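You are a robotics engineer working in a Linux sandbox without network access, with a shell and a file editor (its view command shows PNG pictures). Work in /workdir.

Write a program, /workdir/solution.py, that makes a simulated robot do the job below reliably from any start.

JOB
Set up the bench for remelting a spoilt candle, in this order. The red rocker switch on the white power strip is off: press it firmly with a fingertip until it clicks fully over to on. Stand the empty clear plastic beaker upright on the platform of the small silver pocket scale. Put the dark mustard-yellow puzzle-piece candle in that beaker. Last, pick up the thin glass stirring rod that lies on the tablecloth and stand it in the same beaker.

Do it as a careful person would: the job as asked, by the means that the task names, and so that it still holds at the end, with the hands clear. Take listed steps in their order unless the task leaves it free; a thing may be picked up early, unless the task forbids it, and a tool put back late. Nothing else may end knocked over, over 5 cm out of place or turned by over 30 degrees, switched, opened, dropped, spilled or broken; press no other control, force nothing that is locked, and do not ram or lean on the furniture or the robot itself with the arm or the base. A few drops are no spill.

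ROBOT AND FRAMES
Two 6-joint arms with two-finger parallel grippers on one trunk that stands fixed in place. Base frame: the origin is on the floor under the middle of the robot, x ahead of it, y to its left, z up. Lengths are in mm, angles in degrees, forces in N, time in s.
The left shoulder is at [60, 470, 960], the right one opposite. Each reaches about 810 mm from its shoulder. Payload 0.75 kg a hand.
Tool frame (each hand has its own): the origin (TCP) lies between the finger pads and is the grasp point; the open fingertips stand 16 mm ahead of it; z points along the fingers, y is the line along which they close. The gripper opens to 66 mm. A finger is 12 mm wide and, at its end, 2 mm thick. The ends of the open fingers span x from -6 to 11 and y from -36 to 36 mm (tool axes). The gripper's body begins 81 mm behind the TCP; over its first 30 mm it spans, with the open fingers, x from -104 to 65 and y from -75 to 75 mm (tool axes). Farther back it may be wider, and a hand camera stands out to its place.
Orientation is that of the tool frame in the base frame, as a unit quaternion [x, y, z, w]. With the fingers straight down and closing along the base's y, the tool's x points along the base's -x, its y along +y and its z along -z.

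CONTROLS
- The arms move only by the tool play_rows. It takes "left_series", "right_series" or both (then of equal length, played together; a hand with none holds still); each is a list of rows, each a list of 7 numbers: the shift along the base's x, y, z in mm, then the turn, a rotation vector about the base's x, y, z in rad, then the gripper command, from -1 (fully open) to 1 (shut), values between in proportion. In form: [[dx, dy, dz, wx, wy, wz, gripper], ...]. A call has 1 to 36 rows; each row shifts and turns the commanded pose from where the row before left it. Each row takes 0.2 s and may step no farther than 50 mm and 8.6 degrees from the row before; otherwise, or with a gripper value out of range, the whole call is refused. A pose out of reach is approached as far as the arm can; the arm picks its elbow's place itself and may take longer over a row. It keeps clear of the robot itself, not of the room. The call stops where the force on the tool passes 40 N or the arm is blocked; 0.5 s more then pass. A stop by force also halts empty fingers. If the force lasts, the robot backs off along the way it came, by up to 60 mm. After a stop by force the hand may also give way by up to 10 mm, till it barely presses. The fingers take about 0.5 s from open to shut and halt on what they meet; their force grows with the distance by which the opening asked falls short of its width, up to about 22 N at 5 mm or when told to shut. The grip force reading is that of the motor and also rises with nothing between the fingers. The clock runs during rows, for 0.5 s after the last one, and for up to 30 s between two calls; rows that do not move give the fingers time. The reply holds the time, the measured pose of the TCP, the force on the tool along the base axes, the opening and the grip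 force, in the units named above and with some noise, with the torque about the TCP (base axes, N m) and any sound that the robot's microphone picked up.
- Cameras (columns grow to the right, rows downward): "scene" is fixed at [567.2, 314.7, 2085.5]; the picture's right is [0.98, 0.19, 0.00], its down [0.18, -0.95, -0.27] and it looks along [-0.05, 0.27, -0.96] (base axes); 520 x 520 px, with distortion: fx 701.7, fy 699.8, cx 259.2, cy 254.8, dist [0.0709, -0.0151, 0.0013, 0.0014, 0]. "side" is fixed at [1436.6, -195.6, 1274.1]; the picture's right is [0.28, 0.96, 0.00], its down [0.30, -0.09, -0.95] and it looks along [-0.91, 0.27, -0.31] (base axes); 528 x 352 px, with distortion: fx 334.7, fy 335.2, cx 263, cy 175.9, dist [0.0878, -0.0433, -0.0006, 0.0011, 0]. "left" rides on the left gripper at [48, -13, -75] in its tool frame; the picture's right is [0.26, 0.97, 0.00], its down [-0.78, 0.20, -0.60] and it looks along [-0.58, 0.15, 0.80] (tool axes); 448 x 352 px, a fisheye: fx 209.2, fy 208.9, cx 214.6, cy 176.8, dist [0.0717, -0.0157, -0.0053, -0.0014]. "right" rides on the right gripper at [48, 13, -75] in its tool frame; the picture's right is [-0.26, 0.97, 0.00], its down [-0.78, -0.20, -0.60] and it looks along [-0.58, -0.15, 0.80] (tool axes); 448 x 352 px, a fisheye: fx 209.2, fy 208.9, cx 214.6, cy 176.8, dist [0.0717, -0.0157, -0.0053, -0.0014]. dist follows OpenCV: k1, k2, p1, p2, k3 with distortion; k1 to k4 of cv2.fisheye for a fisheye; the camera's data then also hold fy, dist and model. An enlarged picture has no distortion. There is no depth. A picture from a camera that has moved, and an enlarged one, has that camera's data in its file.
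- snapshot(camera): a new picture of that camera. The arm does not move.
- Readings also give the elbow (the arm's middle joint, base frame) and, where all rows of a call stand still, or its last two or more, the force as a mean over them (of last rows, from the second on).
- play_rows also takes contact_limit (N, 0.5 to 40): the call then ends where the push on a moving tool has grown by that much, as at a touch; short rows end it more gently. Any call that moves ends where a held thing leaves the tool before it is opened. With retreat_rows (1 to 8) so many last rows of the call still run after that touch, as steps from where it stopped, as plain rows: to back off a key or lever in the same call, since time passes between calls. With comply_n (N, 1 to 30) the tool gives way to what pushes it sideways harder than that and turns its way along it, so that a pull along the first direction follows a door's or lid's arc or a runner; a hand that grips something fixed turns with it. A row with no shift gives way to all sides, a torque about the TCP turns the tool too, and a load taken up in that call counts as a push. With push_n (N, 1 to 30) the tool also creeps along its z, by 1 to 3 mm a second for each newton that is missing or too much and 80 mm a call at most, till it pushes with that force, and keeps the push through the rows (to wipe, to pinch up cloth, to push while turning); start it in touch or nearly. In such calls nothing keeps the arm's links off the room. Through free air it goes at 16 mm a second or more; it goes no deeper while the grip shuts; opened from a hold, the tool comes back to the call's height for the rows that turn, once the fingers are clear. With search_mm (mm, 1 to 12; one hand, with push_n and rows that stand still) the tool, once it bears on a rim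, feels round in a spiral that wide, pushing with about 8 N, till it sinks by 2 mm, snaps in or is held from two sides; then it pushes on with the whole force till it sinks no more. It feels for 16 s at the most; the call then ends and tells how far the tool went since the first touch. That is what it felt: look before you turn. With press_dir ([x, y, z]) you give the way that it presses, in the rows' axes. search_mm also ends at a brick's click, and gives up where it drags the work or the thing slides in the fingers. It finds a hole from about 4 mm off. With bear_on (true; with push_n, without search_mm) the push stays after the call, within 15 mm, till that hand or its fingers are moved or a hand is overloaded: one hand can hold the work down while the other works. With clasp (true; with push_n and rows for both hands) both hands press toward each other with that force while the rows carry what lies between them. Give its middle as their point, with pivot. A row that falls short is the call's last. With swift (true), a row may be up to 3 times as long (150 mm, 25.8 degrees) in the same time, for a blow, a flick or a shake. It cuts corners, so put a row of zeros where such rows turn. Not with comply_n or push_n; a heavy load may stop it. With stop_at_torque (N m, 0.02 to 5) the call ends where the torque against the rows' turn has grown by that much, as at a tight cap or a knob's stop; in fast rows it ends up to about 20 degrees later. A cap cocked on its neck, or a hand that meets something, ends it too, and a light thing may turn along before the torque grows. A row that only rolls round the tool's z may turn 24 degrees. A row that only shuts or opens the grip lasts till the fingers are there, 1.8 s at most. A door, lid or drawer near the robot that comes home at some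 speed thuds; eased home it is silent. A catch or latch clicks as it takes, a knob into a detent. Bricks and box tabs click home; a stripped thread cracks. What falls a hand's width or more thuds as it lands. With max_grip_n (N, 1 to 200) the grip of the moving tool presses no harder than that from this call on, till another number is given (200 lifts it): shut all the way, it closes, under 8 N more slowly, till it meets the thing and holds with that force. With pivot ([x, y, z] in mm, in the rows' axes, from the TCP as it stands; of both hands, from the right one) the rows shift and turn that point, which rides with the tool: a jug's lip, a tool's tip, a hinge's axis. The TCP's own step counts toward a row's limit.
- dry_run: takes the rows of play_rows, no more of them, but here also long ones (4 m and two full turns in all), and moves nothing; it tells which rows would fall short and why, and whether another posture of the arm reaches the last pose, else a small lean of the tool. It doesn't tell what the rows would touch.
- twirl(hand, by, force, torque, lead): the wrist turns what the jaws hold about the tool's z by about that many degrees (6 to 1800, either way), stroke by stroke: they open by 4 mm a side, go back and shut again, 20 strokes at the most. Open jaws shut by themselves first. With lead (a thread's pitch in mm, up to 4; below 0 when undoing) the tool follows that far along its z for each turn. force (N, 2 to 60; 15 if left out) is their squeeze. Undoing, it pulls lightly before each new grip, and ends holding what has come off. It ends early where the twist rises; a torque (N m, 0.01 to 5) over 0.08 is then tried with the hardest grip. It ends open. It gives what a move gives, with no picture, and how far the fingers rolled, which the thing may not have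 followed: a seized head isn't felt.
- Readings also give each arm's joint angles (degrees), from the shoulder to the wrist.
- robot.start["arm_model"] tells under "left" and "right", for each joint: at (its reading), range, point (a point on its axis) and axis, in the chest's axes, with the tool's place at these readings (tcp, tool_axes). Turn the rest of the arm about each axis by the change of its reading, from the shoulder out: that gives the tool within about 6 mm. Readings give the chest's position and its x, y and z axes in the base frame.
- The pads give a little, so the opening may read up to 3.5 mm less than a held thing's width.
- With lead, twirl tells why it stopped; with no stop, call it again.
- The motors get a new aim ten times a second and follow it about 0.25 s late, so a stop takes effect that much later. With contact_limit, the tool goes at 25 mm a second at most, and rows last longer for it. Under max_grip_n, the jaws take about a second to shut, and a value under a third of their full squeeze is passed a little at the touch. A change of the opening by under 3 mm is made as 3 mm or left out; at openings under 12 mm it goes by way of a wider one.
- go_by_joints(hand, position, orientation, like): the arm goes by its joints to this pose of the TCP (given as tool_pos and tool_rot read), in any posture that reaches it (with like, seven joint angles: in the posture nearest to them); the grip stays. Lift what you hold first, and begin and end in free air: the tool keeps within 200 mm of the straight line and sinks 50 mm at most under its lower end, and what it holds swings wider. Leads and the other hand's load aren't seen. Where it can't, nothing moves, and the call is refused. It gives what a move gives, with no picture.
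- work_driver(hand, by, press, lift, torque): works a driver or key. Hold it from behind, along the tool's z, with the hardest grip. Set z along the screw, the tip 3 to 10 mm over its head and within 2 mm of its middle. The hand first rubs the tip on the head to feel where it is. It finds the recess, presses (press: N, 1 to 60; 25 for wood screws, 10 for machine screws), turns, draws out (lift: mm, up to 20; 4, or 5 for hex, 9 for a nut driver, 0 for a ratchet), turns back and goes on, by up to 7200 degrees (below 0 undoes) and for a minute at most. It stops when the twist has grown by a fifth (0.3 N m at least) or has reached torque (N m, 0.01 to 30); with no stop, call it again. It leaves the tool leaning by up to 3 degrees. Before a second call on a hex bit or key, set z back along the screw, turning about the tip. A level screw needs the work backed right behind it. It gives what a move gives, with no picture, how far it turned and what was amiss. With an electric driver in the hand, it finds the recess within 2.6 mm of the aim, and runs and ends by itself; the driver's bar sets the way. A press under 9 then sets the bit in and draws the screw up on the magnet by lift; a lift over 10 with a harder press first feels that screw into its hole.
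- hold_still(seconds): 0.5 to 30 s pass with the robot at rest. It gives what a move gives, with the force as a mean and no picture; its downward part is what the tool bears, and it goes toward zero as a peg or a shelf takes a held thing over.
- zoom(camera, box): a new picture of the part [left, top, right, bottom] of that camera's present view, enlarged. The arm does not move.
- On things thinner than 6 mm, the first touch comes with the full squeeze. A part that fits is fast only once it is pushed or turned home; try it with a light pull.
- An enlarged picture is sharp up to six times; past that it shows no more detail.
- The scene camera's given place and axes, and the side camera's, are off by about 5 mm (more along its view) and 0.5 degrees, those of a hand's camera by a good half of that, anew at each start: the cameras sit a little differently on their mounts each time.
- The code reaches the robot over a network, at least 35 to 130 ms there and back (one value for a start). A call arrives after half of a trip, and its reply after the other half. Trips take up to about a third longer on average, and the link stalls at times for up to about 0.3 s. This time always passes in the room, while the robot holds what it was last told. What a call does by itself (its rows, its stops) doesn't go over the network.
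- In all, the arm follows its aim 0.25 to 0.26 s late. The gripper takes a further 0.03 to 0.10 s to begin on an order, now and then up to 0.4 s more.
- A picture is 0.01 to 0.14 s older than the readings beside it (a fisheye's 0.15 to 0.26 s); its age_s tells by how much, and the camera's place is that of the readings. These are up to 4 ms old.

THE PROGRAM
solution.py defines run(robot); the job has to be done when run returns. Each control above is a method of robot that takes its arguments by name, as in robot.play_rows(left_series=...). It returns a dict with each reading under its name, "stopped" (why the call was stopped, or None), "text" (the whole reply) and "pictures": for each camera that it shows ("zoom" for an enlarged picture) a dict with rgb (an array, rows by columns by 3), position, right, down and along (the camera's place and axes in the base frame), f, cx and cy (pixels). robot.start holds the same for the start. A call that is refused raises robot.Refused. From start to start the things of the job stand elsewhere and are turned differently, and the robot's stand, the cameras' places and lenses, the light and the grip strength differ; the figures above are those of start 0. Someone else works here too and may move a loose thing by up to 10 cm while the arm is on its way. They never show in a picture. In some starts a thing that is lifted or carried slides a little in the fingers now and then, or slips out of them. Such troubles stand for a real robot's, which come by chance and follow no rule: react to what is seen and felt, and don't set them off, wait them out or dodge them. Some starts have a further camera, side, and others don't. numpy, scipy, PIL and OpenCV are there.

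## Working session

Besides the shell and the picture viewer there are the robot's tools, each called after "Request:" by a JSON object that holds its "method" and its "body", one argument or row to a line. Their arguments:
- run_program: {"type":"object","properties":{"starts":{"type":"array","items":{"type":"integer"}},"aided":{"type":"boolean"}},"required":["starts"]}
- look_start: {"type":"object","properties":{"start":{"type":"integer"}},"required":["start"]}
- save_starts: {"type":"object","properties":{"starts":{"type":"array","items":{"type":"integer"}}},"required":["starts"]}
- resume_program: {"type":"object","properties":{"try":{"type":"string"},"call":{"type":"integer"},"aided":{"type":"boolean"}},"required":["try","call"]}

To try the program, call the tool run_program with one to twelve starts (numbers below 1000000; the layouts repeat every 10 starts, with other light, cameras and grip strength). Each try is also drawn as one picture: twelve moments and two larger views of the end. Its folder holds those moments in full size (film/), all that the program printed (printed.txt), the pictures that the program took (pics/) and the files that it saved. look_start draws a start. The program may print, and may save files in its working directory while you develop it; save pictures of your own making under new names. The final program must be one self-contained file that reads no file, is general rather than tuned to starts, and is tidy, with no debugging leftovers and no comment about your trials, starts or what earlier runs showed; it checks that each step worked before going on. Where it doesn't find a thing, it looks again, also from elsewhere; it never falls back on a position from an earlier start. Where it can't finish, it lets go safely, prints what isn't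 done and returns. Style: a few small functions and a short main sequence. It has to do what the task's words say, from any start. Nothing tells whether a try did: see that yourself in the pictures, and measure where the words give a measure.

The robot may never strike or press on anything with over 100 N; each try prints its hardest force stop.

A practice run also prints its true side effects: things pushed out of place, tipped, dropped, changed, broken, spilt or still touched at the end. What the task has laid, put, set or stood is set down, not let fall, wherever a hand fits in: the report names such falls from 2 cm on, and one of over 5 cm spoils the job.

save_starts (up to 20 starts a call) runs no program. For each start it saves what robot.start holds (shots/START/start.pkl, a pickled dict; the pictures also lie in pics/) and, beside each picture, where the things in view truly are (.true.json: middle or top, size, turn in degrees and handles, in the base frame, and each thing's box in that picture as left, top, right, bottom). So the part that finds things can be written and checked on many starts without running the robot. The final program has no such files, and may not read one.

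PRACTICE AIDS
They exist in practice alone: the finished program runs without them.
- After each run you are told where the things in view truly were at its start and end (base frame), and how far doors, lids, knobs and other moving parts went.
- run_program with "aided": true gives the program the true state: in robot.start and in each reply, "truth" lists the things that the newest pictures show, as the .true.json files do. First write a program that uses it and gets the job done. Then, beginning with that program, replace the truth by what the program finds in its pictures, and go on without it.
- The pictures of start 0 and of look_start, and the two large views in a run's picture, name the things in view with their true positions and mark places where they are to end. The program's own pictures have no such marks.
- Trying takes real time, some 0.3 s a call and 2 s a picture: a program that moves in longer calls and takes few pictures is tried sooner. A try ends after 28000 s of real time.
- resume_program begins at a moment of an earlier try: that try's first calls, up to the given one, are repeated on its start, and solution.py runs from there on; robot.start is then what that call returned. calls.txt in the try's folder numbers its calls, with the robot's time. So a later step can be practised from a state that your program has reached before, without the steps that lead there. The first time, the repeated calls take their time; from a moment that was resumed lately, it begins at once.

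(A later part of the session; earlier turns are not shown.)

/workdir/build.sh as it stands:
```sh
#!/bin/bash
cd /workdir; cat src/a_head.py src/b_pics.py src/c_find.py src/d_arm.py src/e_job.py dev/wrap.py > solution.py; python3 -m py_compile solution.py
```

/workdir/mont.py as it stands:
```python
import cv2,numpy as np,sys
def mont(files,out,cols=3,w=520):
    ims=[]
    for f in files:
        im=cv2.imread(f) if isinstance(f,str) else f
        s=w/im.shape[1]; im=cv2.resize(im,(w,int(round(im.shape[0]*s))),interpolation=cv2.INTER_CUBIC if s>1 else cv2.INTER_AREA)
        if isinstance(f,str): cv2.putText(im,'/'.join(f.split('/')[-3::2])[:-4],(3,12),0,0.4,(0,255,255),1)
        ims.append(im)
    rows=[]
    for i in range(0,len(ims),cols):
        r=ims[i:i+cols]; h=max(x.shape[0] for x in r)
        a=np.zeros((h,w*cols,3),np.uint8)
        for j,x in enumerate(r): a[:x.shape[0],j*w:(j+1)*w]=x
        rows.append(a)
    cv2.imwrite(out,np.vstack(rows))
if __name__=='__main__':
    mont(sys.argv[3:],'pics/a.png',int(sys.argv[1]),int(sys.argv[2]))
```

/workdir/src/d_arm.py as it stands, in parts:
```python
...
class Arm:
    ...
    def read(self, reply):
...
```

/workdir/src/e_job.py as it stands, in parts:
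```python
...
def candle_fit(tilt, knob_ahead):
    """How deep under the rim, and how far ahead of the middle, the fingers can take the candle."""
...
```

```bash
cd /workdir && cat src/e_job.py && cat dev/wrap.py && cat dev/rec.py
```

```text
# ---------------------------------------------------------------- the bench

class Bench:
    """The robot's arms, the map of the cloth and where the things were last seen."""

    def __init__(self, robot):
        self.robot = robot
        self.arms = [Arm(robot, "left"), Arm(robot, "right")]
        self.survey()
        self.cloth = Cloth(self.view)
        self.scale = self.beaker = self.candle = None

    def survey(self):
        """Clears the view and looks at the table from above."""
        for arm in self.arms:
            arm.park()
        self.view = overhead(self.robot)

    def find(self, finder, name):
        """Looks for a thing in the view from above, then afresh, then with the hands' cameras."""
        thing = finder(self.view, self.cloth.centre, 550)
        if thing is None:
            self.survey()
            thing = finder(self.view, self.cloth.centre, 550)
        for arm, swing in product(self.arms, (30, 0, 55, -35)):
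            if thing is None:
                yaw = -swing * np.sign(arm.shoulder[1])
                arm.travel(Pose(level(arm.shoulder + 470 * heading(yaw), TRAVEL + 40), pointing(yaw)))
                thing = finder(arm.look(self.cloth), arm.tip, 300)
                arm.park()
        if thing is None:
            raise Trouble(f"the {name} is not to be seen")
        log("found", name, thing)
        return thing

    def ready(self, arm):
        """Parks the other arm, and measures this one's fingers over the cloth if that is still to do."""
        for other in self.arms:
            if other is not arm and apart(other.tip, other.shoulder) > 230:
                other.park()
        leaves = self.cloth.points[tuple(self.cloth.spots.T)]
        best = max(leaves, key=lambda leaf: (np.linalg.norm(leaves - leaf, axis=1) < 130).sum()
                   - max(apart(leaf, arm.shoulder) - 560, 0) / 20)
        for swing, roll in ((0, 0), (3, 25), (-3, -25), (7, 0), (-7, 0), (0, 50)):
            if not (arm.measured and arm.fixes):
                yaw = bearing(best - arm.shoulder) + swing
                spot = arm.shoulder + np.clip(apart(best, arm.shoulder) - 90, 350, 500) * heading(yaw)
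                arm.opening = OPEN
                arm.travel(Pose(level(spot, TRAVEL), pointing(yaw + roll)), 0)
                arm.measure_fingers()
                arm.look(self.cloth)
        if not (arm.measured and arm.fixes):
            raise Trouble(f"the {arm.side} camera doesn't make out the fingers and the cloth")

    def sight(self, arm, finder, thing, half, **options):
        """Finds a thing again with the hand's camera: in an enlargement, else up to 13 cm away."""
        pic = arm.look(self.cloth)
        seen = finder(arm.closer(pic, thing.at + options.pop("rise", 0) * UP, half), thing.at, 25, **options)
        seen = seen or finder(pic, thing.at, 130, **options)
        log("sight", finder.__name__, seen, "was", thing.at, "sure", arm.sure)
        return seen


def cheapest(options):
    """The option (cost, ...) that costs least."""
    return min(options, key=lambda option: option[0])


# ---------------------------------------------------------------- the switch

def switch_pose(switch, side, tilt):
    """The fingertips' lower corner on one end of the rocker, the hand leaning away from the sockets."""
    spot = switch.at + 8 * side * heading(switch.yaw - 90) + 5 * heading(switch.yaw)
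    return Pose(spot + (1.5 + 5.3 * np.sin(np.radians(tilt))) * UP, pointing(switch.yaw, tilt))


def press_switch(bench):
    switch = bench.find(find_switch, "switch")
    _, arm, tilt = cheapest((arm.strain(switch_pose(switch, 1, tilt)) + abs(tilt - 15) / 3, arm, tilt)
                            for arm in bench.arms for tilt in range(10, 45, 5))
    bench.ready(arm)
    arm.opening = 0
    goal = switch_pose(switch, 1, tilt)
    arm.travel(Pose(goal.tip + 45 * UP, goal.rot), TRAVEL + 20)
    for height in (20, 12):
        switch = switch._replace(at=(bench.sight(arm, find_switch, switch, 70) or switch).at)
        goal = switch_pose(switch, 1, tilt)
        arm.settle(Pose(goal.tip + height * UP, goal.rot))
    arm.nudge(-12 * UP)
    for _ in range(10):
        arm.nudge(-5 * UP)
        if "click" in arm.reply["text"]:
            log(arm.reply["text"][-300:], arm.reply.keys())
            break
    arm.nudge(-4 * UP)
    arm.rise(40)
    bench.sight(arm, find_switch, switch, 70)
    arm.go(Pose(level(goal.tip, TRAVEL + 20), goal.rot))


# ---------------------------------------------------------------- the beaker

def wall_pinch(base, yaw, tilt, side):
    """One finger inside and one outside the wall of a beaker, leant so that the beaker will hang upright."""
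    depth = 22 - abs(tilt) / 6
    along = 1.15 * depth * np.tan(np.radians(tilt))
    tip = base + (BEAKER_HEIGHT - depth) * UP + turn("z", yaw) @ [along, side * WALL_RADIUS, 0]
    return Pose(tip, pointing(yaw, tilt, -7 * side))


def plan_beaker(arms, start, goal):
    """The arm, tilt and wall, and the yaws at both ends, that suit this move of the beaker best."""
    options = []
    for arm, tilt, side in product(arms, range(0, 46, 5), (-1, 1)):
        ends = [cheapest((arm.strain(wall_pinch(base, yaw, tilt, side)), yaw)
                         for yaw in bearing(base - arm.shoulder) + np.arange(-40, 41, 10)) for base in (start, goal)]
        options.append((ends[0][0] + ends[1][0] + (tilt / 9) ** 2, arm, tilt, side, ends[0][1], ends[1][1]))
    return cheapest(options)


def move_beaker(bench):
    scale, beaker = bench.find(find_scale, "scale"), bench.find(find_beaker, "beaker")
    cost, arm, tilt, side, yaw, last_yaw = plan = plan_beaker(bench.arms, beaker.at, scale.at)
    log("plan", cost, arm.side, tilt, side, yaw, last_yaw)
    bench.ready(arm)
    arm.opening = 28
    arm.travel(vantage(pointing(yaw, tilt), beaker.at + 60 * UP, TABLE + 150))
    beaker = bench.sight(arm, find_beaker, beaker, 90, rise=60)
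    grasp = wall_pinch(beaker.at, yaw, tilt, side)
    arm.go(raised(grasp, 40))
    arm.settle(raised(grasp, 32), 1.5, 6, 8)
    arm.settle(grasp)
    bench.sight(arm, find_beaker, beaker, 90, rise=60)
    arm.grip(0)
    held = Pose(arm.tip, arm.rot)
    arm.rise(40)
    arm.look(bench.cloth)
    goal = wall_pinch(scale.at, last_yaw, tilt, side)
    arm.go(vantage(goal.rot, scale.at + 45 * heading(scale.yaw), goal.tip[2] + 55), step=20)
    scale = bench.sight(arm, find_scale, scale, 110) or scale
    goal = raised(wall_pinch(scale.at, last_yaw, tilt, side), held.tip[2] - grasp.tip[2])
    arm.go(raised(goal, 50), step=20)
    arm.settle(raised(goal, 14), 1.5, 6, 8)
    bench.sight(arm, find_beaker, scale, 90, rise=60, base=PLATFORM + arm.tip[2] - goal.tip[2])
    arm.settle(goal, 2, 3, 0.5, 2)
    arm.look(bench.cloth)
    arm.grip(24)
    arm.rise(40)
    arm.go(vantage(pointing(last_yaw, tilt), scale.at + 40 * UP, PLATFORM + 160))
    bench.beaker = bench.sight(arm, find_beaker, scale, 90, rise=60, base=PLATFORM) or scale
    bench.scale = scale


# ---------------------------------------------------------------- the candle

KNOB_DEPTH = 8.0


def knob_pinch(candle, yaw, tilt, lean):
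    tip = candle.at + (CANDLE_HEIGHT - KNOB_DEPTH) * UP + 3 * np.tan(np.radians(tilt)) * heading(yaw)
    return Pose(tip, pointing(yaw, tilt, lean))


def candle_fit(tilt, knob_ahead):
    """How deep under the rim, and how far ahead of the middle, the fingers can take the candle."""
    fingers = np.array([(x * (5.3 + 0.33 * d), CANDLE_THICKNESS / 2 + 3.5 + 0.46 * d, -d)
                        for d in range(61) for x in (-1, 1)]) @ pointing(0, tilt).T
    ends = (-17.5, 26.5) if knob_ahead else (-26.5, 17.5)
    return max((depth, ahead) for depth, ahead in product(range(15, 46), range(-10, 11))
               if -27.5 <= ends[0] + ahead and ends[1] + ahead <= 27.5
               and np.hypot(fingers[:, 0] + ahead, fingers[:, 1])[fingers[:, 2] < depth].max() < WALL_RADIUS)


def candle_drop(base, yaw, tilt, fit):
    return Pose(base + (BEAKER_HEIGHT - fit[0]) * UP + fit[1] * heading(yaw), pointing(yaw, tilt))


def plan_candle(bench, candle):
    options, base = [], bench.beaker.at
    obstacles = [(base + BEAKER_HEIGHT * UP, RIM_RADIUS)]
    for tilt, half_turn in product(range(-10, 41, 5), (0, 180)):
        fit = candle_fit(tilt, half_turn == 0)
        for arm in bench.arms:
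            put = cheapest((arm.strain(candle_drop(base, yaw, tilt, fit)), yaw)
                           for yaw in bearing(base - arm.shoulder) + np.arange(-40, 41, 10))
            yaw = candle.yaw + half_turn
            take = cheapest((arm.strain(knob_pinch(candle, yaw, tilt + more, lean), obstacles) + (lean / 3) ** 2 + (more / 3) ** 2,
                             knob_pinch(candle, yaw, tilt + more, lean), more, lean)
                            for lean in range(-16, 17, 4) for more in (-10, -5, 0, 5, 10))
            options.append((put[0] + take[0] + 1.5 * (40 - fit[0]), arm, half_turn, tilt, take[2], take[3], put[1], fit))
    return cheapest(options)


def move_candle(bench):
    candle = bench.find(find_candle, "candle")
    cost, arm, half_turn, tilt, more, lean, last_yaw, fit = plan_candle(bench, candle)
    log("plan", cost, arm.side, half_turn, tilt, more, lean, last_yaw, fit)
    bench.ready(arm)
    arm.opening = 34
    grasp = knob_pinch(candle, candle.yaw + half_turn, tilt + more, lean)
    arm.travel(vantage(grasp.rot, candle.at + 25 * UP, TABLE + 105))
    seen = bench.sight(arm, find_candle, candle, 60, rise=25)
    if abs(wrap(seen.yaw - candle.yaw)) < 20:
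        candle = seen
    grasp = knob_pinch(candle, candle.yaw + half_turn, tilt + more, lean)
    arm.go(raised(grasp, 28))
    arm.settle(raised(grasp, 22), 1.5, 6, 8)
    bench.sight(arm, find_candle, candle, 60, rise=25)
    arm.settle(grasp)
    arm.look(bench.cloth)
    arm.grip(0, max_grip_n=14)
    arm.rise(30)
    arm.look(bench.cloth)
    goal = candle_drop(bench.beaker.at, last_yaw, tilt, fit)
    arm.travel(vantage(goal.rot, bench.beaker.at + 70 * UP, PLATFORM + BEAKER_HEIGHT + 65), TRAVEL + 20, step=25)
    bench.beaker = bench.sight(arm, find_beaker, bench.beaker, 90, rise=60, base=PLATFORM) or bench.beaker
    goal = candle_drop(bench.beaker.at, last_yaw, tilt, fit)
    arm.go(raised(goal, fit[0] + 52))
    arm.settle(raised(goal, fit[0] + 44), 1.5, 6, 8)
    arm.look(bench.cloth)
    arm.settle(raised(goal, 14), 1, 6, 4)
    arm.settle(goal, 1.5, 3, 1, 2)
    arm.look(bench.cloth)
    arm.grip(arm.width + 6)
    arm.rise(50)
    arm.opening = 50
    arm.go(vantage(pointing(last_yaw, min(tilt, 10)), bench.beaker.at + 40 * UP, PLATFORM + 165))
    bench.beaker = bench.sight(arm, find_beaker, bench.beaker, 90, rise=40, base=PLATFORM) or bench.beaker
    bench.candle = Thing(goal.tip, last_yaw, 1)


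# ---------------------------------------------------------------- the rod

ROD_BELOW = 122.0


def rod_pinch(rod, yaw, way, tilt):
    """The fingertips' lower corner on the cloth by the rod's top end. Its foot lies way * heading(yaw)."""
    spot = level(rod.at, TABLE) + way * (ROD_LENGTH / 2 - ROD_BELOW) * heading(yaw)
    return Pose(spot + 5.3 * np.sin(np.radians(tilt)) * UP + way * 3 * heading(yaw), pointing(yaw, way * tilt))


def rod_stand(foot, yaw, way, tilt, slant):
    """The hand's pose when the rod's foot is there and the rod slants by that much."""
    down = pointing(yaw, way * slant)[:, 2]
    return Pose(foot - ROD_BELOW * down, pointing(yaw, way * (tilt + slant - 90)))


def rod_foot(bench, yaw, way, slant):
    """The place on the beaker's floor where the slanting rod keeps farthest from candle, wall and rim."""
    base, candle = bench.beaker.at, bench.candle
    feet = grid(base, 26, base[2] + 3, 2).reshape(-1, 3)
    run = -way * np.tan(np.radians(slant)) * heading(yaw)
    gaps = [BASE_RADIUS - 1 - apart(feet.T, base), WALL_RADIUS - apart((feet + 88 * run).T, base)]
    gaps += [abs((feet + height * run - candle.at) @ heading(candle.yaw + 90)) - 6.5 for height in (0, 20, 40)]
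    side = np.sign((feet - candle.at) @ heading(candle.yaw + 90)) * np.sign((feet + 40 * run - candle.at) @ heading(candle.yaw + 90))
    gaps = np.min(gaps, 0) * side
    return gaps.max() - ROD_RADIUS, feet[gaps.argmax()]


def plan_rod(bench, rod):
    options = []
    obstacles = [(bench.beaker.at + BEAKER_HEIGHT * UP, RIM_RADIUS)]
    for arm, yaw, way, tilt in product(bench.arms, (rod.yaw, rod.yaw + 180), (-1, 1), (10, 15, 20, 25)):
        grasp = rod_pinch(rod, yaw, way, tilt)
        cost = arm.strain(grasp, obstacles) + (tilt / 10) ** 2
        for last_yaw, slant in product(range(0, 360, 15), (12, 18)) if cost < 150 else ():
            gap, foot = rod_foot(bench, last_yaw, way, slant)
            goal = rod_stand(foot, last_yaw, way, tilt, slant)
            a, b = arm.angles(grasp), arm.angles(goal)
            poses = [goal] + [Pose(grasp.tip + k * (goal.tip - grasp.tip) + 100 * UP, pointing(*(a + k * (b - a)))) for k in (0.4, 0.7, 1)]
            options.append((cost + sum(arm.strain(pose, obstacles, 5) for pose in poses) + abs(b - a)[0] / 40 - 2 * gap,
                            arm, yaw - rod.yaw, way, tilt, last_yaw, slant))
    return cheapest(options)


def move_rod(bench):
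    rod = bench.find(find_rod, "rod")
    cost, arm, half_turn, way, tilt, last_yaw, slant = plan_rod(bench, rod)
    log("plan", cost, arm.side, half_turn, way, tilt, last_yaw, slant, rod_foot(bench, last_yaw, way, slant))
    bench.ready(arm)
    arm.opening = 26
    yaw = rod.yaw + half_turn
    grasp = rod_pinch(rod, yaw, way, tilt)
    arm.travel(vantage(grasp.rot, grasp.tip - 20 * way * heading(yaw), TABLE + 75))
    seen = bench.sight(arm, find_rod, rod, 110)
    if seen:
        rod, yaw = seen, yaw + wrap(2 * (seen.yaw - yaw)) / 2
    grasp = rod_pinch(rod, yaw, way, tilt)
    arm.go(raised(grasp, 28))
    arm.settle(raised(grasp, 20), 1.5, 6, 8)
    bench.sight(arm, find_rod, rod, 110)
    arm.settle(raised(grasp, 2), 1.5)
    arm.nudge(-7 * UP)
    arm.look(bench.cloth)
    arm.grip(0, max_grip_n=200)
    arm.rise(30)
    arm.look(bench.cloth)
    goal = rod_stand(rod_foot(bench, last_yaw, way, slant)[1], last_yaw, way, tilt, slant)
    arm.go(Pose(level(arm.tip, TRAVEL + 40), grasp.rot), raised(goal, 135), step=25)
    bench.sight(arm, find_beaker, bench.beaker, 90, rise=60, base=PLATFORM)
    arm.settle(raised(goal, 102), 1.5, 6, 8)
    arm.look(bench.cloth)
    arm.settle(raised(goal, 50), 1.5, 6, 8)
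    arm.settle(goal, 2, 3, 1, 2)
    arm.look(bench.cloth)
    arm.grip(22)
    arm.look(bench.cloth)
    arm.go(Pose(goal.tip - 60 * goal.rot[:, 2] + 10 * UP, goal.rot), step=15)
    arm.go(raised(Pose(arm.tip, arm.rot), 80))
    arm.look(bench.cloth)


def run(robot):
    bench = Bench(robot)
    press_switch(bench)
    move_beaker(bench)
    move_candle(bench)
    move_rod(bench)
    bench.survey()


# ---- dev wrapper
import pickle, traceback
np.set_printoptions(precision=1, suppress=True, linewidth=200, legacy="1.25")
_L = open("log.txt", "w")
_REC = []
def log(*a):
    print(*[round(float(x), 2) if isinstance(x, (float, np.floating)) else x for x in a], file=_L, flush=True)
class _Proxy:
    def __init__(s, robot):
        s._r = robot; s.start = robot.start; s.Refused = robot.Refused
    def __getattr__(s, name):
        def call(**k):
            r = getattr(s._r, name)(**k)
            _REC.append((name, k, r))
            return r
        return call
_play = Arm.play
def _lplay(s, aims, rests=0, **o):
    r = _play(s, aims, rests, **o)
    t = s.reply["text"]
    snd = [l for l in t.splitlines() if "sound" in l.lower() or "heard" in l.lower()]
    log(f"  #{len(_REC)} t={s.reply['time']:.0f} {s.side[0]} n={len(aims)} tip", s.tip, "lag", s.reading.tip - s.aim.tip, "ang", s.angles(Pose(s.tip, s.rot)), "F", s.force, "w", s.width, r or "", *snd)
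    return r
Arm.play = _lplay
_look = Arm.look
def _llook(s, cloth):
    before = s.tip.copy(), s.rot.copy()
    p = _look(s, cloth)
    _REC.append(("look", dict(tip=s.tip, rot=s.rot, side=s.side, error=s.error), {k: v for k, v in p.items() if k != "rgb"}))
    log(f"  look #{len(_REC)} sure={s.sure} jump", s.tip - before[0], np.degrees(rotvec(s.rot @ before[1].T)), "tip", s.tip, "q", s.reply[s.side + "_joint angles"])
    return p
Arm.look = _llook
_run = run
def run(robot):
    try:
        _run(_Proxy(robot))
    except Exception:
        log(traceback.format_exc()); print(traceback.format_exc()[-600:])
    finally:
        pickle.dump(dict(start=robot.start, rec=_REC), open("rec.pkl", "wb"))
exec(open('/workdir/dev/lib.py').read())
import glob
def rec(run): return pickle.load(open(glob.glob(f'/workdir/runs/{run}*/rec.pkl')[0],'rb'))
def pics(R,a=0,b=9999):
    out=[]
    for i,(n,k,r) in enumerate(R['rec']):
        if a<=i+1<=b and n in('snapshot','zoom') and k['camera']!='scene':
            im=list(r['pictures'].values())[0]['rgb'][...,::-1].copy(); cv2.putText(im,str(i+1),(3,16),0,0.6,(0,255,255),2); out.append(im)
    return out
def truth(R,name,a=0,b=9999):
    for i,(n,k,r) in enumerate(R['rec']):
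        if a<=i+1<=b and n in('snapshot','zoom'):
            for t in r.get('truth',[]):
                if t['name']==name: print(i+1,{k:v for k,v in t.items() if k not in('name',)})
if __name__=='__main__':
    R=rec(sys.argv[1]); mont(pics(R,int(sys.argv[2]),int(sys.argv[3])),'/workdir/pics/a.png',int(sys.argv[4]) if len(sys.argv)>4 else 5,int(sys.argv[5]) if len(sys.argv)>5 else 400)
    if len(sys.argv)>6: truth(R,sys.argv[6],int(sys.argv[2]),int(sys.argv[3]))
```

View /workdir/start0/pics/000_scene.png

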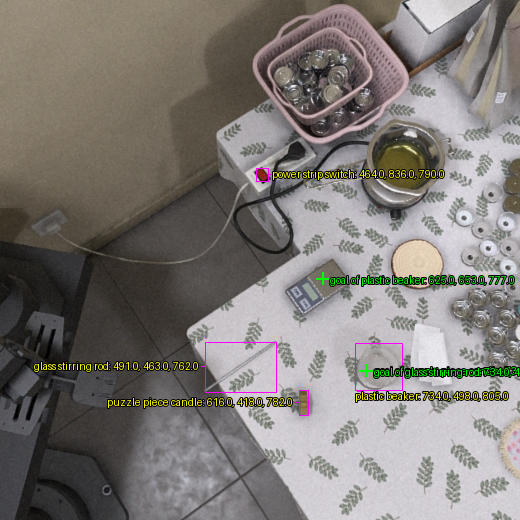

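View /workdir/start0/pics/000_side.png

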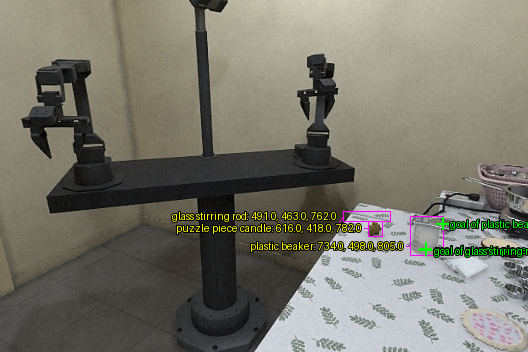

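```bash
cd /workdir && cat dev/lib.py && ls runs && ls runs/012_start1 && cat runs/012_start1/log.txt | cut -c1-220
```

```text
import pickle,sys,time
sys.path.insert(0,'/workdir')
from mont import mont
exec(''.join(open(f'/workdir/src/{n}.py').read() for n in('a_head','b_pics','c_find')))
np.set_printoptions(precision=1,suppress=True,linewidth=170)
ALL=[]
class Fake:
    def __init__(s,d): s.d=d; s.k=0
    def snapshot(s,camera): return {'pictures':{'scene':s.d['scene']}}
    def zoom(s,camera,box): s.k+=1; return {'pictures':{'zoom':s.d['tiles'][(s.k-1)%len(s.d['tiles'])]}}
def load(path):
    d=pickle.load(open(f'/workdir/runs/{path}/data.pkl','rb'))
    d['T']={t['name']:t for t in d.get('truth',d['start']['truth'])}
    d['view']=overhead(Fake(d))
    return d
def show(rgb): return np.clip(rgb[...,::-1]*210,0,255).astype(np.uint8).copy()
def top(pic,c,h,z,n=200,yaw=0): return show(sample(pic,grid(c,h,z,h/n,yaw))[::-1,::-1])
002_start3
003_start3
004_start3
005_start3
006_start0
006_start3
006_start6
007_start1
007_start2
007_start8
008_start20
008_start21
008_start22
008_start23
008_start24
008_start25
008_start26
008_start27
008_start28
008_start29
009_start1
009_start6
010_start1
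011_start1
012_start1
calls.txt
film
film.png
log.txt
pics
printed.txt
rec.pkl
solution.py
  #1 t=3 l n=10 tip [ 243.   450.4 1099.5] lag [ 3.  -0.6  4.5] ang [ 0.1 -0.  -0.7] F [10.9 -1.8  6.2] w 66.1 
  #2 t=6 r n=12 tip [ 243.2 -449.8 1100.8] lag [3.2 1.2 5.8] ang [0.  0.1 0.8] F [8.2 2.4 4.6] w 66.1 
found switch Thing(at=array([523.7, 265.7, 793. ]), yaw=360.0, score=0.586051788271845)
  #13 t=12 l n=13 tip [489.1 217.9 945.7] lag [-1.8  1.4  0.7] ang [-30.    0.   -0.9] F [-20.   11.6  -5.6] w 66.1 
fingers left [ 5.7 -4.9 27.6] 14.31
  look #16 sure=True jump [ 9.3 -3.2 -1.7] [-2.  -3.1  3.8] tip [498.4 214.7 944. ] q [30.0, 29.9, 0.0, 65.6, 1.0, 84.6, -0.2]
  #17 t=15 l n=7 tip [501.6 239.2 945.9] lag [-2.1 -0.7  1.7] ang [-2.9  0.3 -0.5] F [-16.1   7.2  -2.9] w 66.1 
fingers left [ 6.6 -2.8 15.3] 0.9
  look #20 sure=True jump [0.1 1.8 0.1] [0.1 0.3 0. ] tip [497.  238.5 946.7] q [27.6, 30.7, 0.0, 63.9, 0.2, 88.8, 21.0]
  #21 t=18 l n=11 tip [475.1 194.7 946.7] lag [-1.2  1.6  1.9] ang [-57.9  -0.1  -1.6] F [-19.   13.2  -5.2] w 66.1 
fingers left [ 5.9 -2.3 15.3] 0.97
  look #24 sure=True jump [-0.9 -5.4 -0.5] [ 0.2 -0.4  0.1] tip [475.  189.  946.2] q [33.4, 32.9, 0.0, 60.2, 1.2, 91.2, -28.3]
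  #25 t=23 l n=17 tip [528.5 258.  850.8] lag [-1.4 -0.5  6.6] ang [-0.7 15.3 -1.5] F [ 3.7 -2.5  6.3] w 0.0 
  look #27 sure=True jump [0.7 5.5 2.1] [-0.3  0.5 -0.3] tip [529.2 263.5 852.9] q [25.7, 29.0, 0.0, 87.0, -6.1, 53.4, 24.5]
sight find_switch Thing(at=array([523.8, 266.9, 793. ]), yaw=2.726310968399048, score=0.67015802575859) was [523.7 265.7 793. ] sure True
  #29 t=25 l n=4 tip [528.8 260.2 814.5] lag [-1.   1.5  5.6] ang [ 0.1 14.7  0.1] F [ 1.  -0.2  5. ] w 0.0 
  #30 t=26 l n=1 tip [528.  259.5 812.4] lag [-1.7  2.1  3.6] ang [ 0.  14.5  0.1] F [-7.7  4.5  3.9] w 0.0 
  #31 t=27 l n=1 tip [527.2 259.2 812.3] lag [-3.3  2.4  0. ] ang [ 0.2 14.4  0.3] F [-11.7   7.8  -0.2] w 0.0 
  #32 t=28 l n=1 tip [527.8 259.2 814.5] lag [-4.2  2.7 -1.3] ang [ 0.2 14.2  0.4] F [-13.7   7.8  -0.8] w 0.0 
  look #34 sure=True jump [-0.9 -0.1  0.1] [ 0.1 -0.1  0. ] tip [526.9 259.1 814.6] q [27.1, 33.5, 0.0, 87.0, -9.5, 50.8, 29.2]
sight find_switch Thing(at=array([523. , 266.4, 793. ]), yaw=4.763641834259033, score=0.6534197094275827) was [523.8 266.9 793. ] sure True
  #36 t=29 l n=1 tip [527.4 258.6 811. ] lag [-4.8  2.9  1.9] ang [ 0.1 14.   0.7] F [-14.9   8.1   2.7] w 0.0 
  #37 t=30 l n=1 tip [528.2 257.8 808.8] lag [-4.6  2.3  2.9] ang [ 0.1 14.2  0.4] F [-10.9   5.4   3.6] w 0.0 
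  #38 t=32 l n=2 tip [530.6 256.6 799.7] lag [-2.2  1.2  5.7] ang [ 0.  14.7  0.3] F [-1.1  1.5  5.1] w 0.0 
  #39 t=32 l n=1 tip [531.6 255.9 796.7] lag [-1.3  0.5  7.6] ang [ 0.  14.9  0.2] F [-0.5  0.6  7.6] w 0.0 
  #40 t=34 l n=1 tip [532.  255.  792.1] lag [-0.9 -0.3  8. ] ang [-0.1 14.9  0.1] F [ 0.1 -0.7  7.7] w 0.0  heard: click
_finger_force: 0.0
right_joint angles: [5.1, -31.8, 0.0, 108.3, 0.9, 103.5, 5.3]
right_elbow: [-46.9, -480.0, 1245.9]
left joints allow a turn about the tool's z of: [200.0, -140.0]
chest position: [-0.1, 0.2, 959.9]
chest axes: [[1.0, 0.0, 0.0001], [0.0, 1.0, 0.0], [-0.0001, 0.0, 1.0]]
heard: click dict_keys(['stopped', 'text', 'time', 'left_tool_pos', 'left_tool_rot', 'left_contact_force', 'left_torque', 'left_grip_width', 'left_finger_force', 'left_joint angles', 'left_elbow', 'right_tool_pos', 'righ
  #41 t=34 l n=1 tip [533.  254.3 792.1] lag [ 0.  -1.  11.9] ang [-0.1 15.2 -0.1] F [ 2.  -2.  11.7] w 0.0 
  #42 t=36 l n=5 tip [541.5 250.7 820.6] lag [ -5.7   1.7 -16.2] ang [-0.2 18.6 -1.3] F [12.  -5.9 -6. ] w 0.0 
  #43 t=38 l n=2 tip [544.7 249.2 834.8] lag [ -5.5   1.6 -16.9] ang [-0.4 19.9 -2. ] F [14.9 -7.8 -4.6] w 0.0 
  look #45 sure=True jump [0.5 0.2 0.8] [ 0.  -0.  -0.1] tip [545.2 249.4 835.6] q [27.3, 31.7, 0.0, 87.1, -10.6, 46.3, 30.2]
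sight find_switch Thing(at=array([523.5, 266.4, 793. ]), yaw=360.0, score=0.3470663222304077) was [523.  266.4 793. ] sure True
  #47 t=40 l n=4 tip [525.5 259.9 947.9] lag [ -3.    0.8 -15.6] ang [-0.1 13.3  1.1] F [-3.1  1.3 -7.6] w 0.0 
found scale Thing(at=array([513.7,  23.2, 777. ]), yaw=181, score=0.9210253953933716)
found beaker Thing(at=array([ 408.7, -101.8,  760. ]), yaw=0, score=0.5498104)
plan 17.76 left 35 -1 -88.62 -54.56
  #48 t=46 l n=20 tip [410.2 -47.4 916.3] lag [1.1 1.5 4. ] ang [-87.5  34.9  -3.6] F [ 3.8 -3.2  6.5] w 28.1 
  look #50 sure=True jump [-2.9 -7.3 -1. ] [ 0.1 -0.7  0.1] tip [407.3 -54.7 915.3] q [48.4, 41.4, 0.0, 58.2, 28.5, 60.9, -52.4]
sight find_beaker Thing(at=array([ 407.7, -100.8,  760. ]), yaw=0, score=0.5479474) was [ 408.7 -101.8  760. ] sure True
  #52 t=48 l n=3 tip [ 370.5 -110.6  873.8] lag [-2.5  5.2 -2.4] ang [-89.8  35.2   5.1] F [-12.8  21.2   0.9] w 28.1 
  #53 t=49 l n=1 tip [ 375.5 -115.3  873.4] lag [-1.2  4.6 -3.2] ang [-88.7  35.1   7.1] F [-9.9 16.8  1.6] w 28.1 
  #54 t=51 l n=4 tip [ 376.6 -116.6  841.3] lag [0.4 2.3 3.3] ang [-88.4  35.6   7.7] F [ 4.6 -5.2  5.2] w 28.1 
  #55 t=52 l n=1 tip [ 375.  -114.8  834. ] lag [0.9 2.1 2.6] ang [-88.3  35.5   7.6] F [ 4.1 -5.6  4.8] w 28.1 
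  look #57 sure=True jump [ 1.1 -0.2  1.5] [-0.1  0.2 -0.2] tip [ 376.2 -115.   835.5] q [57.5, 48.7, 0.0, 61.0, 20.9, 41.5, -49.8]
sight find_beaker None was [ 407.7 -100.8  760. ] sure True
  #59 t=54 l n=0 tip [ 375.2 -115.2  834.5] lag [-0.   2.   1.6] ang [-88.6  35.5   7.2] F [0.6 1.4 4.5] w 0.0 
  #60 t=56 l n=5 tip [ 376.9 -119.5  858.9] lag [ -2.3   4.7 -30. ] ang [-88.3  37.4   8. ] F [ 4.4 -7.4 -7.9] w 0.0 
  #61 t=57 l n=2 tip [ 378.2 -121.1  877.3] lag [ -1.8   4.7 -30.7] ang [-88.1  38.7   8.7] F [ 1.5 -3.9 -8.4] w 0.0 
  look #63 sure=True jump [-0.6  0.4 -0.6] [-0.1 -0.1 -0. ] tip [ 377.7 -120.7  876.7] q [57.5, 45.1, 0.0, 61.0, 21.4, 41.7, -49.9]
  #64 t=60 l n=11 tip [393.6  91.2 898.9] lag [ -2.7   0.5 -10.4] ang [-56.3  34.4   6.2] F [ 11.9 -12.9  -3.3] w 0.0 
  look #66 sure=True jump [ 0.7  1.3 -1.1] [-0.1  0.  -0. ] tip [394.3  92.4 897.8] q [47.9, 14.1, 0.0, 108.0, 0.9, 26.7, -14.7]
sight find_scale Thing(at=array([512.6,  25.2, 777. ]), yaw=182, score=0.9115886688232422) was [513.7  23.2 777. ] sure True
  #68 t=63 l n=7 tip [489.8   0.6 898.6] lag [-3.   2.1 -1. ] ang [-55.3  34.8   6.2] F [-17.   16.8  -1.3] w 0.0 
  #69 t=64 l n=3 tip [493.6  -3.8 867.3] lag [-2.3  3.   1.1] ang [-55.4  34.9   6.2] F [-5.7  5.8  4.6] w 0.0 
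  look #71 sure=True jump [ 1.2 -1.   2.5] [0.1 0.  0. ] tip [494.7  -4.8 869.8] q [47.4, 40.9, 0.0, 68.5, 0.1, 39.1, -13.6]
sight find_beaker None was [512.6  25.2 777. ] sure True
  #73 t=66 l n=2 tip [495.5  -5.9 854.4] lag [0.3 2.  4.1] ang [-55.3  35.2   6.2] F [ 2.4 -0.9  5.8] w 0.0 
  #74 t=67 l n=1 tip [492.4  -4.8 848.6] lag [-0.2  2.1  1.3] ang [-55.3  34.9   6.2] F [ 5.5 -4.7  4.7] w 0.0 
  look #76 sure=True jump [-0.3  0.  -0.5] [ 0.   0.1 -0.1] tip [492.1  -4.8 848.1] q [47.6, 42.2, 0.0, 70.5, -0.2, 35.7, -13.1]
  #77 t=68 l n=0 tip [491.8  -4.9 847.5] lag [-0.5  2.   0.8] ang [-55.4  34.8   6. ] F [-1.8  2.1  1.3] w 23.9 
  #78 t=70 l n=5 tip [494.7  -7.9 876.6] lag [ -2.5   4.3 -26.3] ang [-54.9  37.3   6.5] F [ 10.  -10.9  -6.3] w 23.9 
  #79 t=72 l n=2 tip [495.7  -9.1 892.5] lag [ -2.2   4.  -24.8] ang [-54.9  38.6   6.6] F [ 11.1 -11.9  -4.2] w 23.9 
  #80 t=73 l n=4 tip [464.   97.1 921.7] lag [ -1.1   0.1 -14.8] ang [-54.3  33.   -0.1] F [ 13.2 -12.5  -3.4] w 23.9 
  look #82 sure=True jump [-0.3  0.  -1. ] [ 0.1 -0.   0.1] tip [463.6  97.1 920.7] q [39.1, 21.2, 0.0, 91.4, 14.6, 40.2, -28.0]
sight find_beaker None was [512.6  25.2 777. ] sure True
found candle Thing(at=array([ 320.5, -109.7,  760. ]), yaw=58, score=0.9720495)
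Traceback (most recent call last):
  File "solution.py", line 962, in run
    _run(_Proxy(robot))
    ~~~~^^^^^^^^^^^^^^^
  File "solution.py", line 922, in run
    move_candle(bench)
    ~~~~~~~~~~~^^^^^^^
  File "solution.py", line 800, in move_candle
    cost, arm, half_turn, tilt, more, lean, last_yaw, fit = plan_candle(bench, candle)
                                                            ~~~~~~~~~~~^^^^^^^^^^^^^^^
  File "solution.py", line 786, in plan_candle
    fit = candle_fit(tilt, half_turn == 0)
  File "solution.py", line 773, in candle_fit
    return max((depth, ahead) for depth, ahead in product(range(15, 46), range(-10, 11))
ValueError: max() iterable argument is empty
```

```bash
cd /workdir && sed -i 's/product(range(15, 46), range(-10, 11))/product(range(0, 46), range(-10, 11))/' src/e_job.py && ./build.sh && cat > t17.py <<'E'
exec(open('/workdir/dev/lib.py').read())
exec(open('/workdir/src/d_arm.py').read()); exec(open('/workdir/src/e_job.py').read())
for t in range(-10,45,5): print(t,candle_fit(t,True),candle_fit(t,False))
E
python3 t17.py
```

```text
-10 (38, -9) (31, -1)
-5 (39, -5) (36, -1)Traceback (most recent call last):
  File "/workdir/t17.py", line 3, in <module>
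    for t in range(-10,45,5): print(t,candle_fit(t,True),candle_fit(t,False))
                                      ~~~~~~~~~~^^^^^^^^
  File "<string>", line 169, in candle_fit
  File "<string>", line 171, in <genexpr>
    return umr_maximum(a, axis, None, out, keepdims, initial, where)
ValueError: zero-size array to reduction operation maximum which has no identity
```

Request:
{"method": "run_program", "body": {
  "starts": [1,7],
  "aided": true
}}

```text
start 1: the program ran to its end; ended at 77 s after 74 calls; force stops 0; side effects: none; picture: runs/013_start1/film.png
truly, at the start (base frame, mm): power strip switch middle [519.0, 263.0, 790.0], turned to -12.0 degrees (shut -12.0, open 12.0); plastic beaker middle [398.0, -105.0, 805.0], turned -34.0 degrees; scale platform top [504.0, 20.0, 777.0], turned -90.0 degrees; puzzle piece candle middle [312.0, -108.0, 782.0], turned 60.0 degrees; glass stirring rod middle [275.0, -20.0, 762.0], turned -90.0 degrees; wax beaker top [398.0, -105.0, 764.0], turned -34.0 degrees; tare key middle [440.0, 6.0, 775.0], slid to -0.0 (shut 0.0, open 2.0); scale power key middle [440.0, 34.0, 775.0], slid to -0.0 (shut 0.0, open 2.0); pocket scale middle [480.0, 20.0, 768.0], turned -90.0 degrees; paper tissue middle [573.0, -187.0, 762.0], its own corners [[595.0, -142.0, 760.0], [591.0, -141.0, 761.0], [590.0, -141.0, 761.0], [594.0, -143.0, 762.0]], 29% lying open; paper tissue middle [574.0, -202.0, 765.0], its own corners [[588.0, -154.0, 762.0], [584.0, -153.0, 762.0], [584.0, -154.0, 763.0], [588.0, -155.0, 764.0]], 28% lying open; paper tissue middle [581.0, -213.0, 767.0], its own corners [[585.0, -164.0, 766.0], [581.0, -164.0, 766.0], [581.0, -164.0, 767.0], [585.0, -164.0, 767.0]], 29% lying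 open; hot plate cord middle [538.0, 207.0, 749.0]; power strip middle [563.0, 263.0, 774.0], turned -90.0 degrees; hot plate plug middle [600.0, 263.0, 790.0], turned -90.0 degrees; wood slice coaster middle [664.0, -51.0, 765.0], turned -50.0 degrees
truly, at the end (base frame, mm): power strip switch middle [519.0, 263.0, 790.0], turned to 12.0 degrees (shut -12.0, open 12.0); plastic beaker middle [504.0, 13.0, 822.0], turned -8.0 degrees; scale platform top [504.0, 20.0, 777.0], turned -90.0 degrees; puzzle piece candle middle [312.0, -108.0, 782.0], turned 60.0 degrees; glass stirring rod middle [275.0, -20.0, 762.0], turned -90.0 degrees; wax beaker top [504.0, 13.0, 781.0], turned -8.0 degrees; scale power key middle [440.0, 34.0, 775.0], slid to -0.0 (shut 0.0, open 2.0); tare key middle [440.0, 6.0, 775.0], slid to -0.0 (shut 0.0, open 2.0); pocket scale middle [480.0, 20.0, 768.0], turned -90.0 degrees; hot plate cord middle [538.0, 207.0, 749.0]; power strip middle [563.0, 263.0, 774.0], turned -90.0 degrees; hot plate plug middle [600.0, 263.0, 790.0], turned -90.0 degrees; melting pot middle [682.0, 124.0, 864.0], turned -109.0 degrees; heat dial middle [686.0, 50.0, 782.0], turned to 0.0 degrees (shut 0.0, open 180.0); empty tealight tin middle [663.0, 302.0, 847.0], turned -74.0 degrees; empty tealight tin middle [675.0, 306.0, 868.0], turned -93.0 degrees
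truly, parts that move: power strip switch turns from -12 (shut) to 12 (open) degrees: -12 at the start, -12 to 12 on the way, 12 at the end; tare key slides from 0 (shut) to 2 (open) mm: -0 at the start, -0 to -0 on the way, -0 at the end; scale power key slides from 0 (shut) to 2 (open) mm: -0 at the start, -0 to -0 on the way, -0 at the end; heat dial turns from 0 (shut) to 180 (open) degrees: 0 at the start, 0 to 0 on the way, 0 at the end
[:, 0] + ahead, fingers[:, 1])[fingers[:, 2] < depth].max() < WALL_RADIUS)
  File "solution.py", line 775, in <genexpr>
    and np.hypot(fingers[:, 0] + ahead, fingers[:, 1])[fingers[:, 2] < depth].max() < WALL_RADIUS)
        ~~~~~~~~~~~~~~~~~~~~~~~~~~~~~~~~~~~~~~~~~~~~~~~~~~~~~~~~~~~~~~~~~~~~~~~~~^^
    return umr_maximum(a, axis, None, out, keepdims, initial, where)
ValueError: zero-size array to reduction operation maximum which has no identity

start 7: the program ran to its end; ended at 71 s after 69 calls; force stops 0; side effects: none; picture: runs/013_start7/film.png
truly, at the start (base frame, mm): power strip switch middle [519.0, 313.0, 790.0], turned to -12.0 degrees (shut -12.0, open 12.0); plastic beaker middle [430.0, -68.0, 805.0], turned 41.0 degrees; scale platform top [504.0, 70.0, 777.0], turned -90.0 degrees; puzzle piece candle middle [413.0, 121.0, 782.0], turned 175.0 degrees; glass stirring rod middle [275.0, 30.0, 762.0], turned -90.0 degrees; wax beaker top [430.0, -68.0, 764.0], turned 41.0 degrees; tare key middle [440.0, 56.0, 775.0], slid to -0.0 (shut 0.0, open 2.0); scale power key middle [440.0, 84.0, 775.0], slid to -0.0 (shut 0.0, open 2.0); pocket scale middle [480.0, 70.0, 768.0], turned -90.0 degrees; paper tissue middle [573.0, -137.0, 762.0], its own corners [[595.0, -92.0, 760.0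], [591.0, -91.0, 761.0], [590.0, -91.0, 761.0], [594.0, -93.0, 762.0]], 29% lying open; paper tissue middle [574.0, -152.0, 765.0], its own corners [[588.0, -104.0, 762.0], [584.0, -104.0, 762.0], [584.0, -104.0, 763.0], [588.0, -105.0, 764.0]], 28% lying open; paper tissue middle [581.0, -164.0, 767.0], its own corners [[585.0, -114.0, 766.0], [581.0, -114.0, 766.0], [581.0, -114.0, 767.0], [585.0, -115.0, 767.0]], 29% lying open; wood slice coaster middle [664.0, -1.0, 765.0], turned -50.0 degrees; wicked tealight tin middle [675.0, -118.0, 770.0], turned 126.0 degrees; hot plate cord middle [538.0, 257.0, 749.0]; power strip middle [563.0, 313.0, 774.0], turned -90.0 degrees
truly, at the end (base frame, mm): power strip switch middle [519.0, 312.0, 790.0], turned to 12.0 degrees (shut -12.0, open 12.0); plastic beaker middle [510.0, 62.0, 822.0], turned 60.0 degrees; scale platform top [504.0, 70.0, 777.0], turned -90.0 degrees; puzzle piece candle middle [413.0, 121.0, 782.0], turned 175.0 degrees; glass stirring rod middle [275.0, 30.0, 762.0], turned -90.0 degrees; wax beaker top [510.0, 62.0, 781.0], turned 60.0 degrees; scale power key middle [440.0, 84.0, 775.0], slid to -0.0 (shut 0.0, open 2.0); tare key middle [440.0, 56.0, 775.0], slid to -0.0 (shut 0.0, open 2.0); pocket scale middle [480.0, 70.0, 768.0], turned -90.0 degrees; hot plate cord middle [538.0, 257.0, 749.0]; heat dial middle [686.0, 100.0, 782.0], turned to 0.0 degrees (shut 0.0, open 180.0); melting pot middle [682.0, 174.0, 864.0], turned -109.0 degrees; power strip middle [563.0, 313.0, 774.0], turned -90.0 degrees; hot plate plug middle [600.0, 313.0, 790.0], turned -90.0 degrees; wood slice coaster middle [664.0, -1.0, 765.0], turned -50.0 degrees; hot plate middle [730.0, 160.0, 796.0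], turned -90.0 degrees
truly, parts that move: power strip switch turns from -12 (shut) to 12 (open) degrees: -12 at the start, -12 to 12 on the way, 12 at the end; tare key slides from 0 (shut) to 2 (open) mm: -0 at the start, -0 to -0 on the way, -0 at the end; scale power key slides from 0 (shut) to 2 (open) mm: -0 at the start, -0 to -0 on the way, -0 at the end; heat dial turns from 0 (shut) to 180 (open) degrees: 0 at the start, 0 to 0 on the way, 0 at the end
[:, 0] + ahead, fingers[:, 1])[fingers[:, 2] < depth].max() < WALL_RADIUS)
  File "solution.py", line 775, in <genexpr>
    and np.hypot(fingers[:, 0] + ahead, fingers[:, 1])[fingers[:, 2] < depth].max() < WALL_RADIUS)
        ~~~~~~~~~~~~~~~~~~~~~~~~~~~~~~~~~~~~~~~~~~~~~~~~~~~~~~~~~~~~~~~~~~~~~~~~~^^
    return umr_maximum(a, axis, None, out, keepdims, initial, where)
ValueError: zero-size array to reduction operation maximum which has no identity
```

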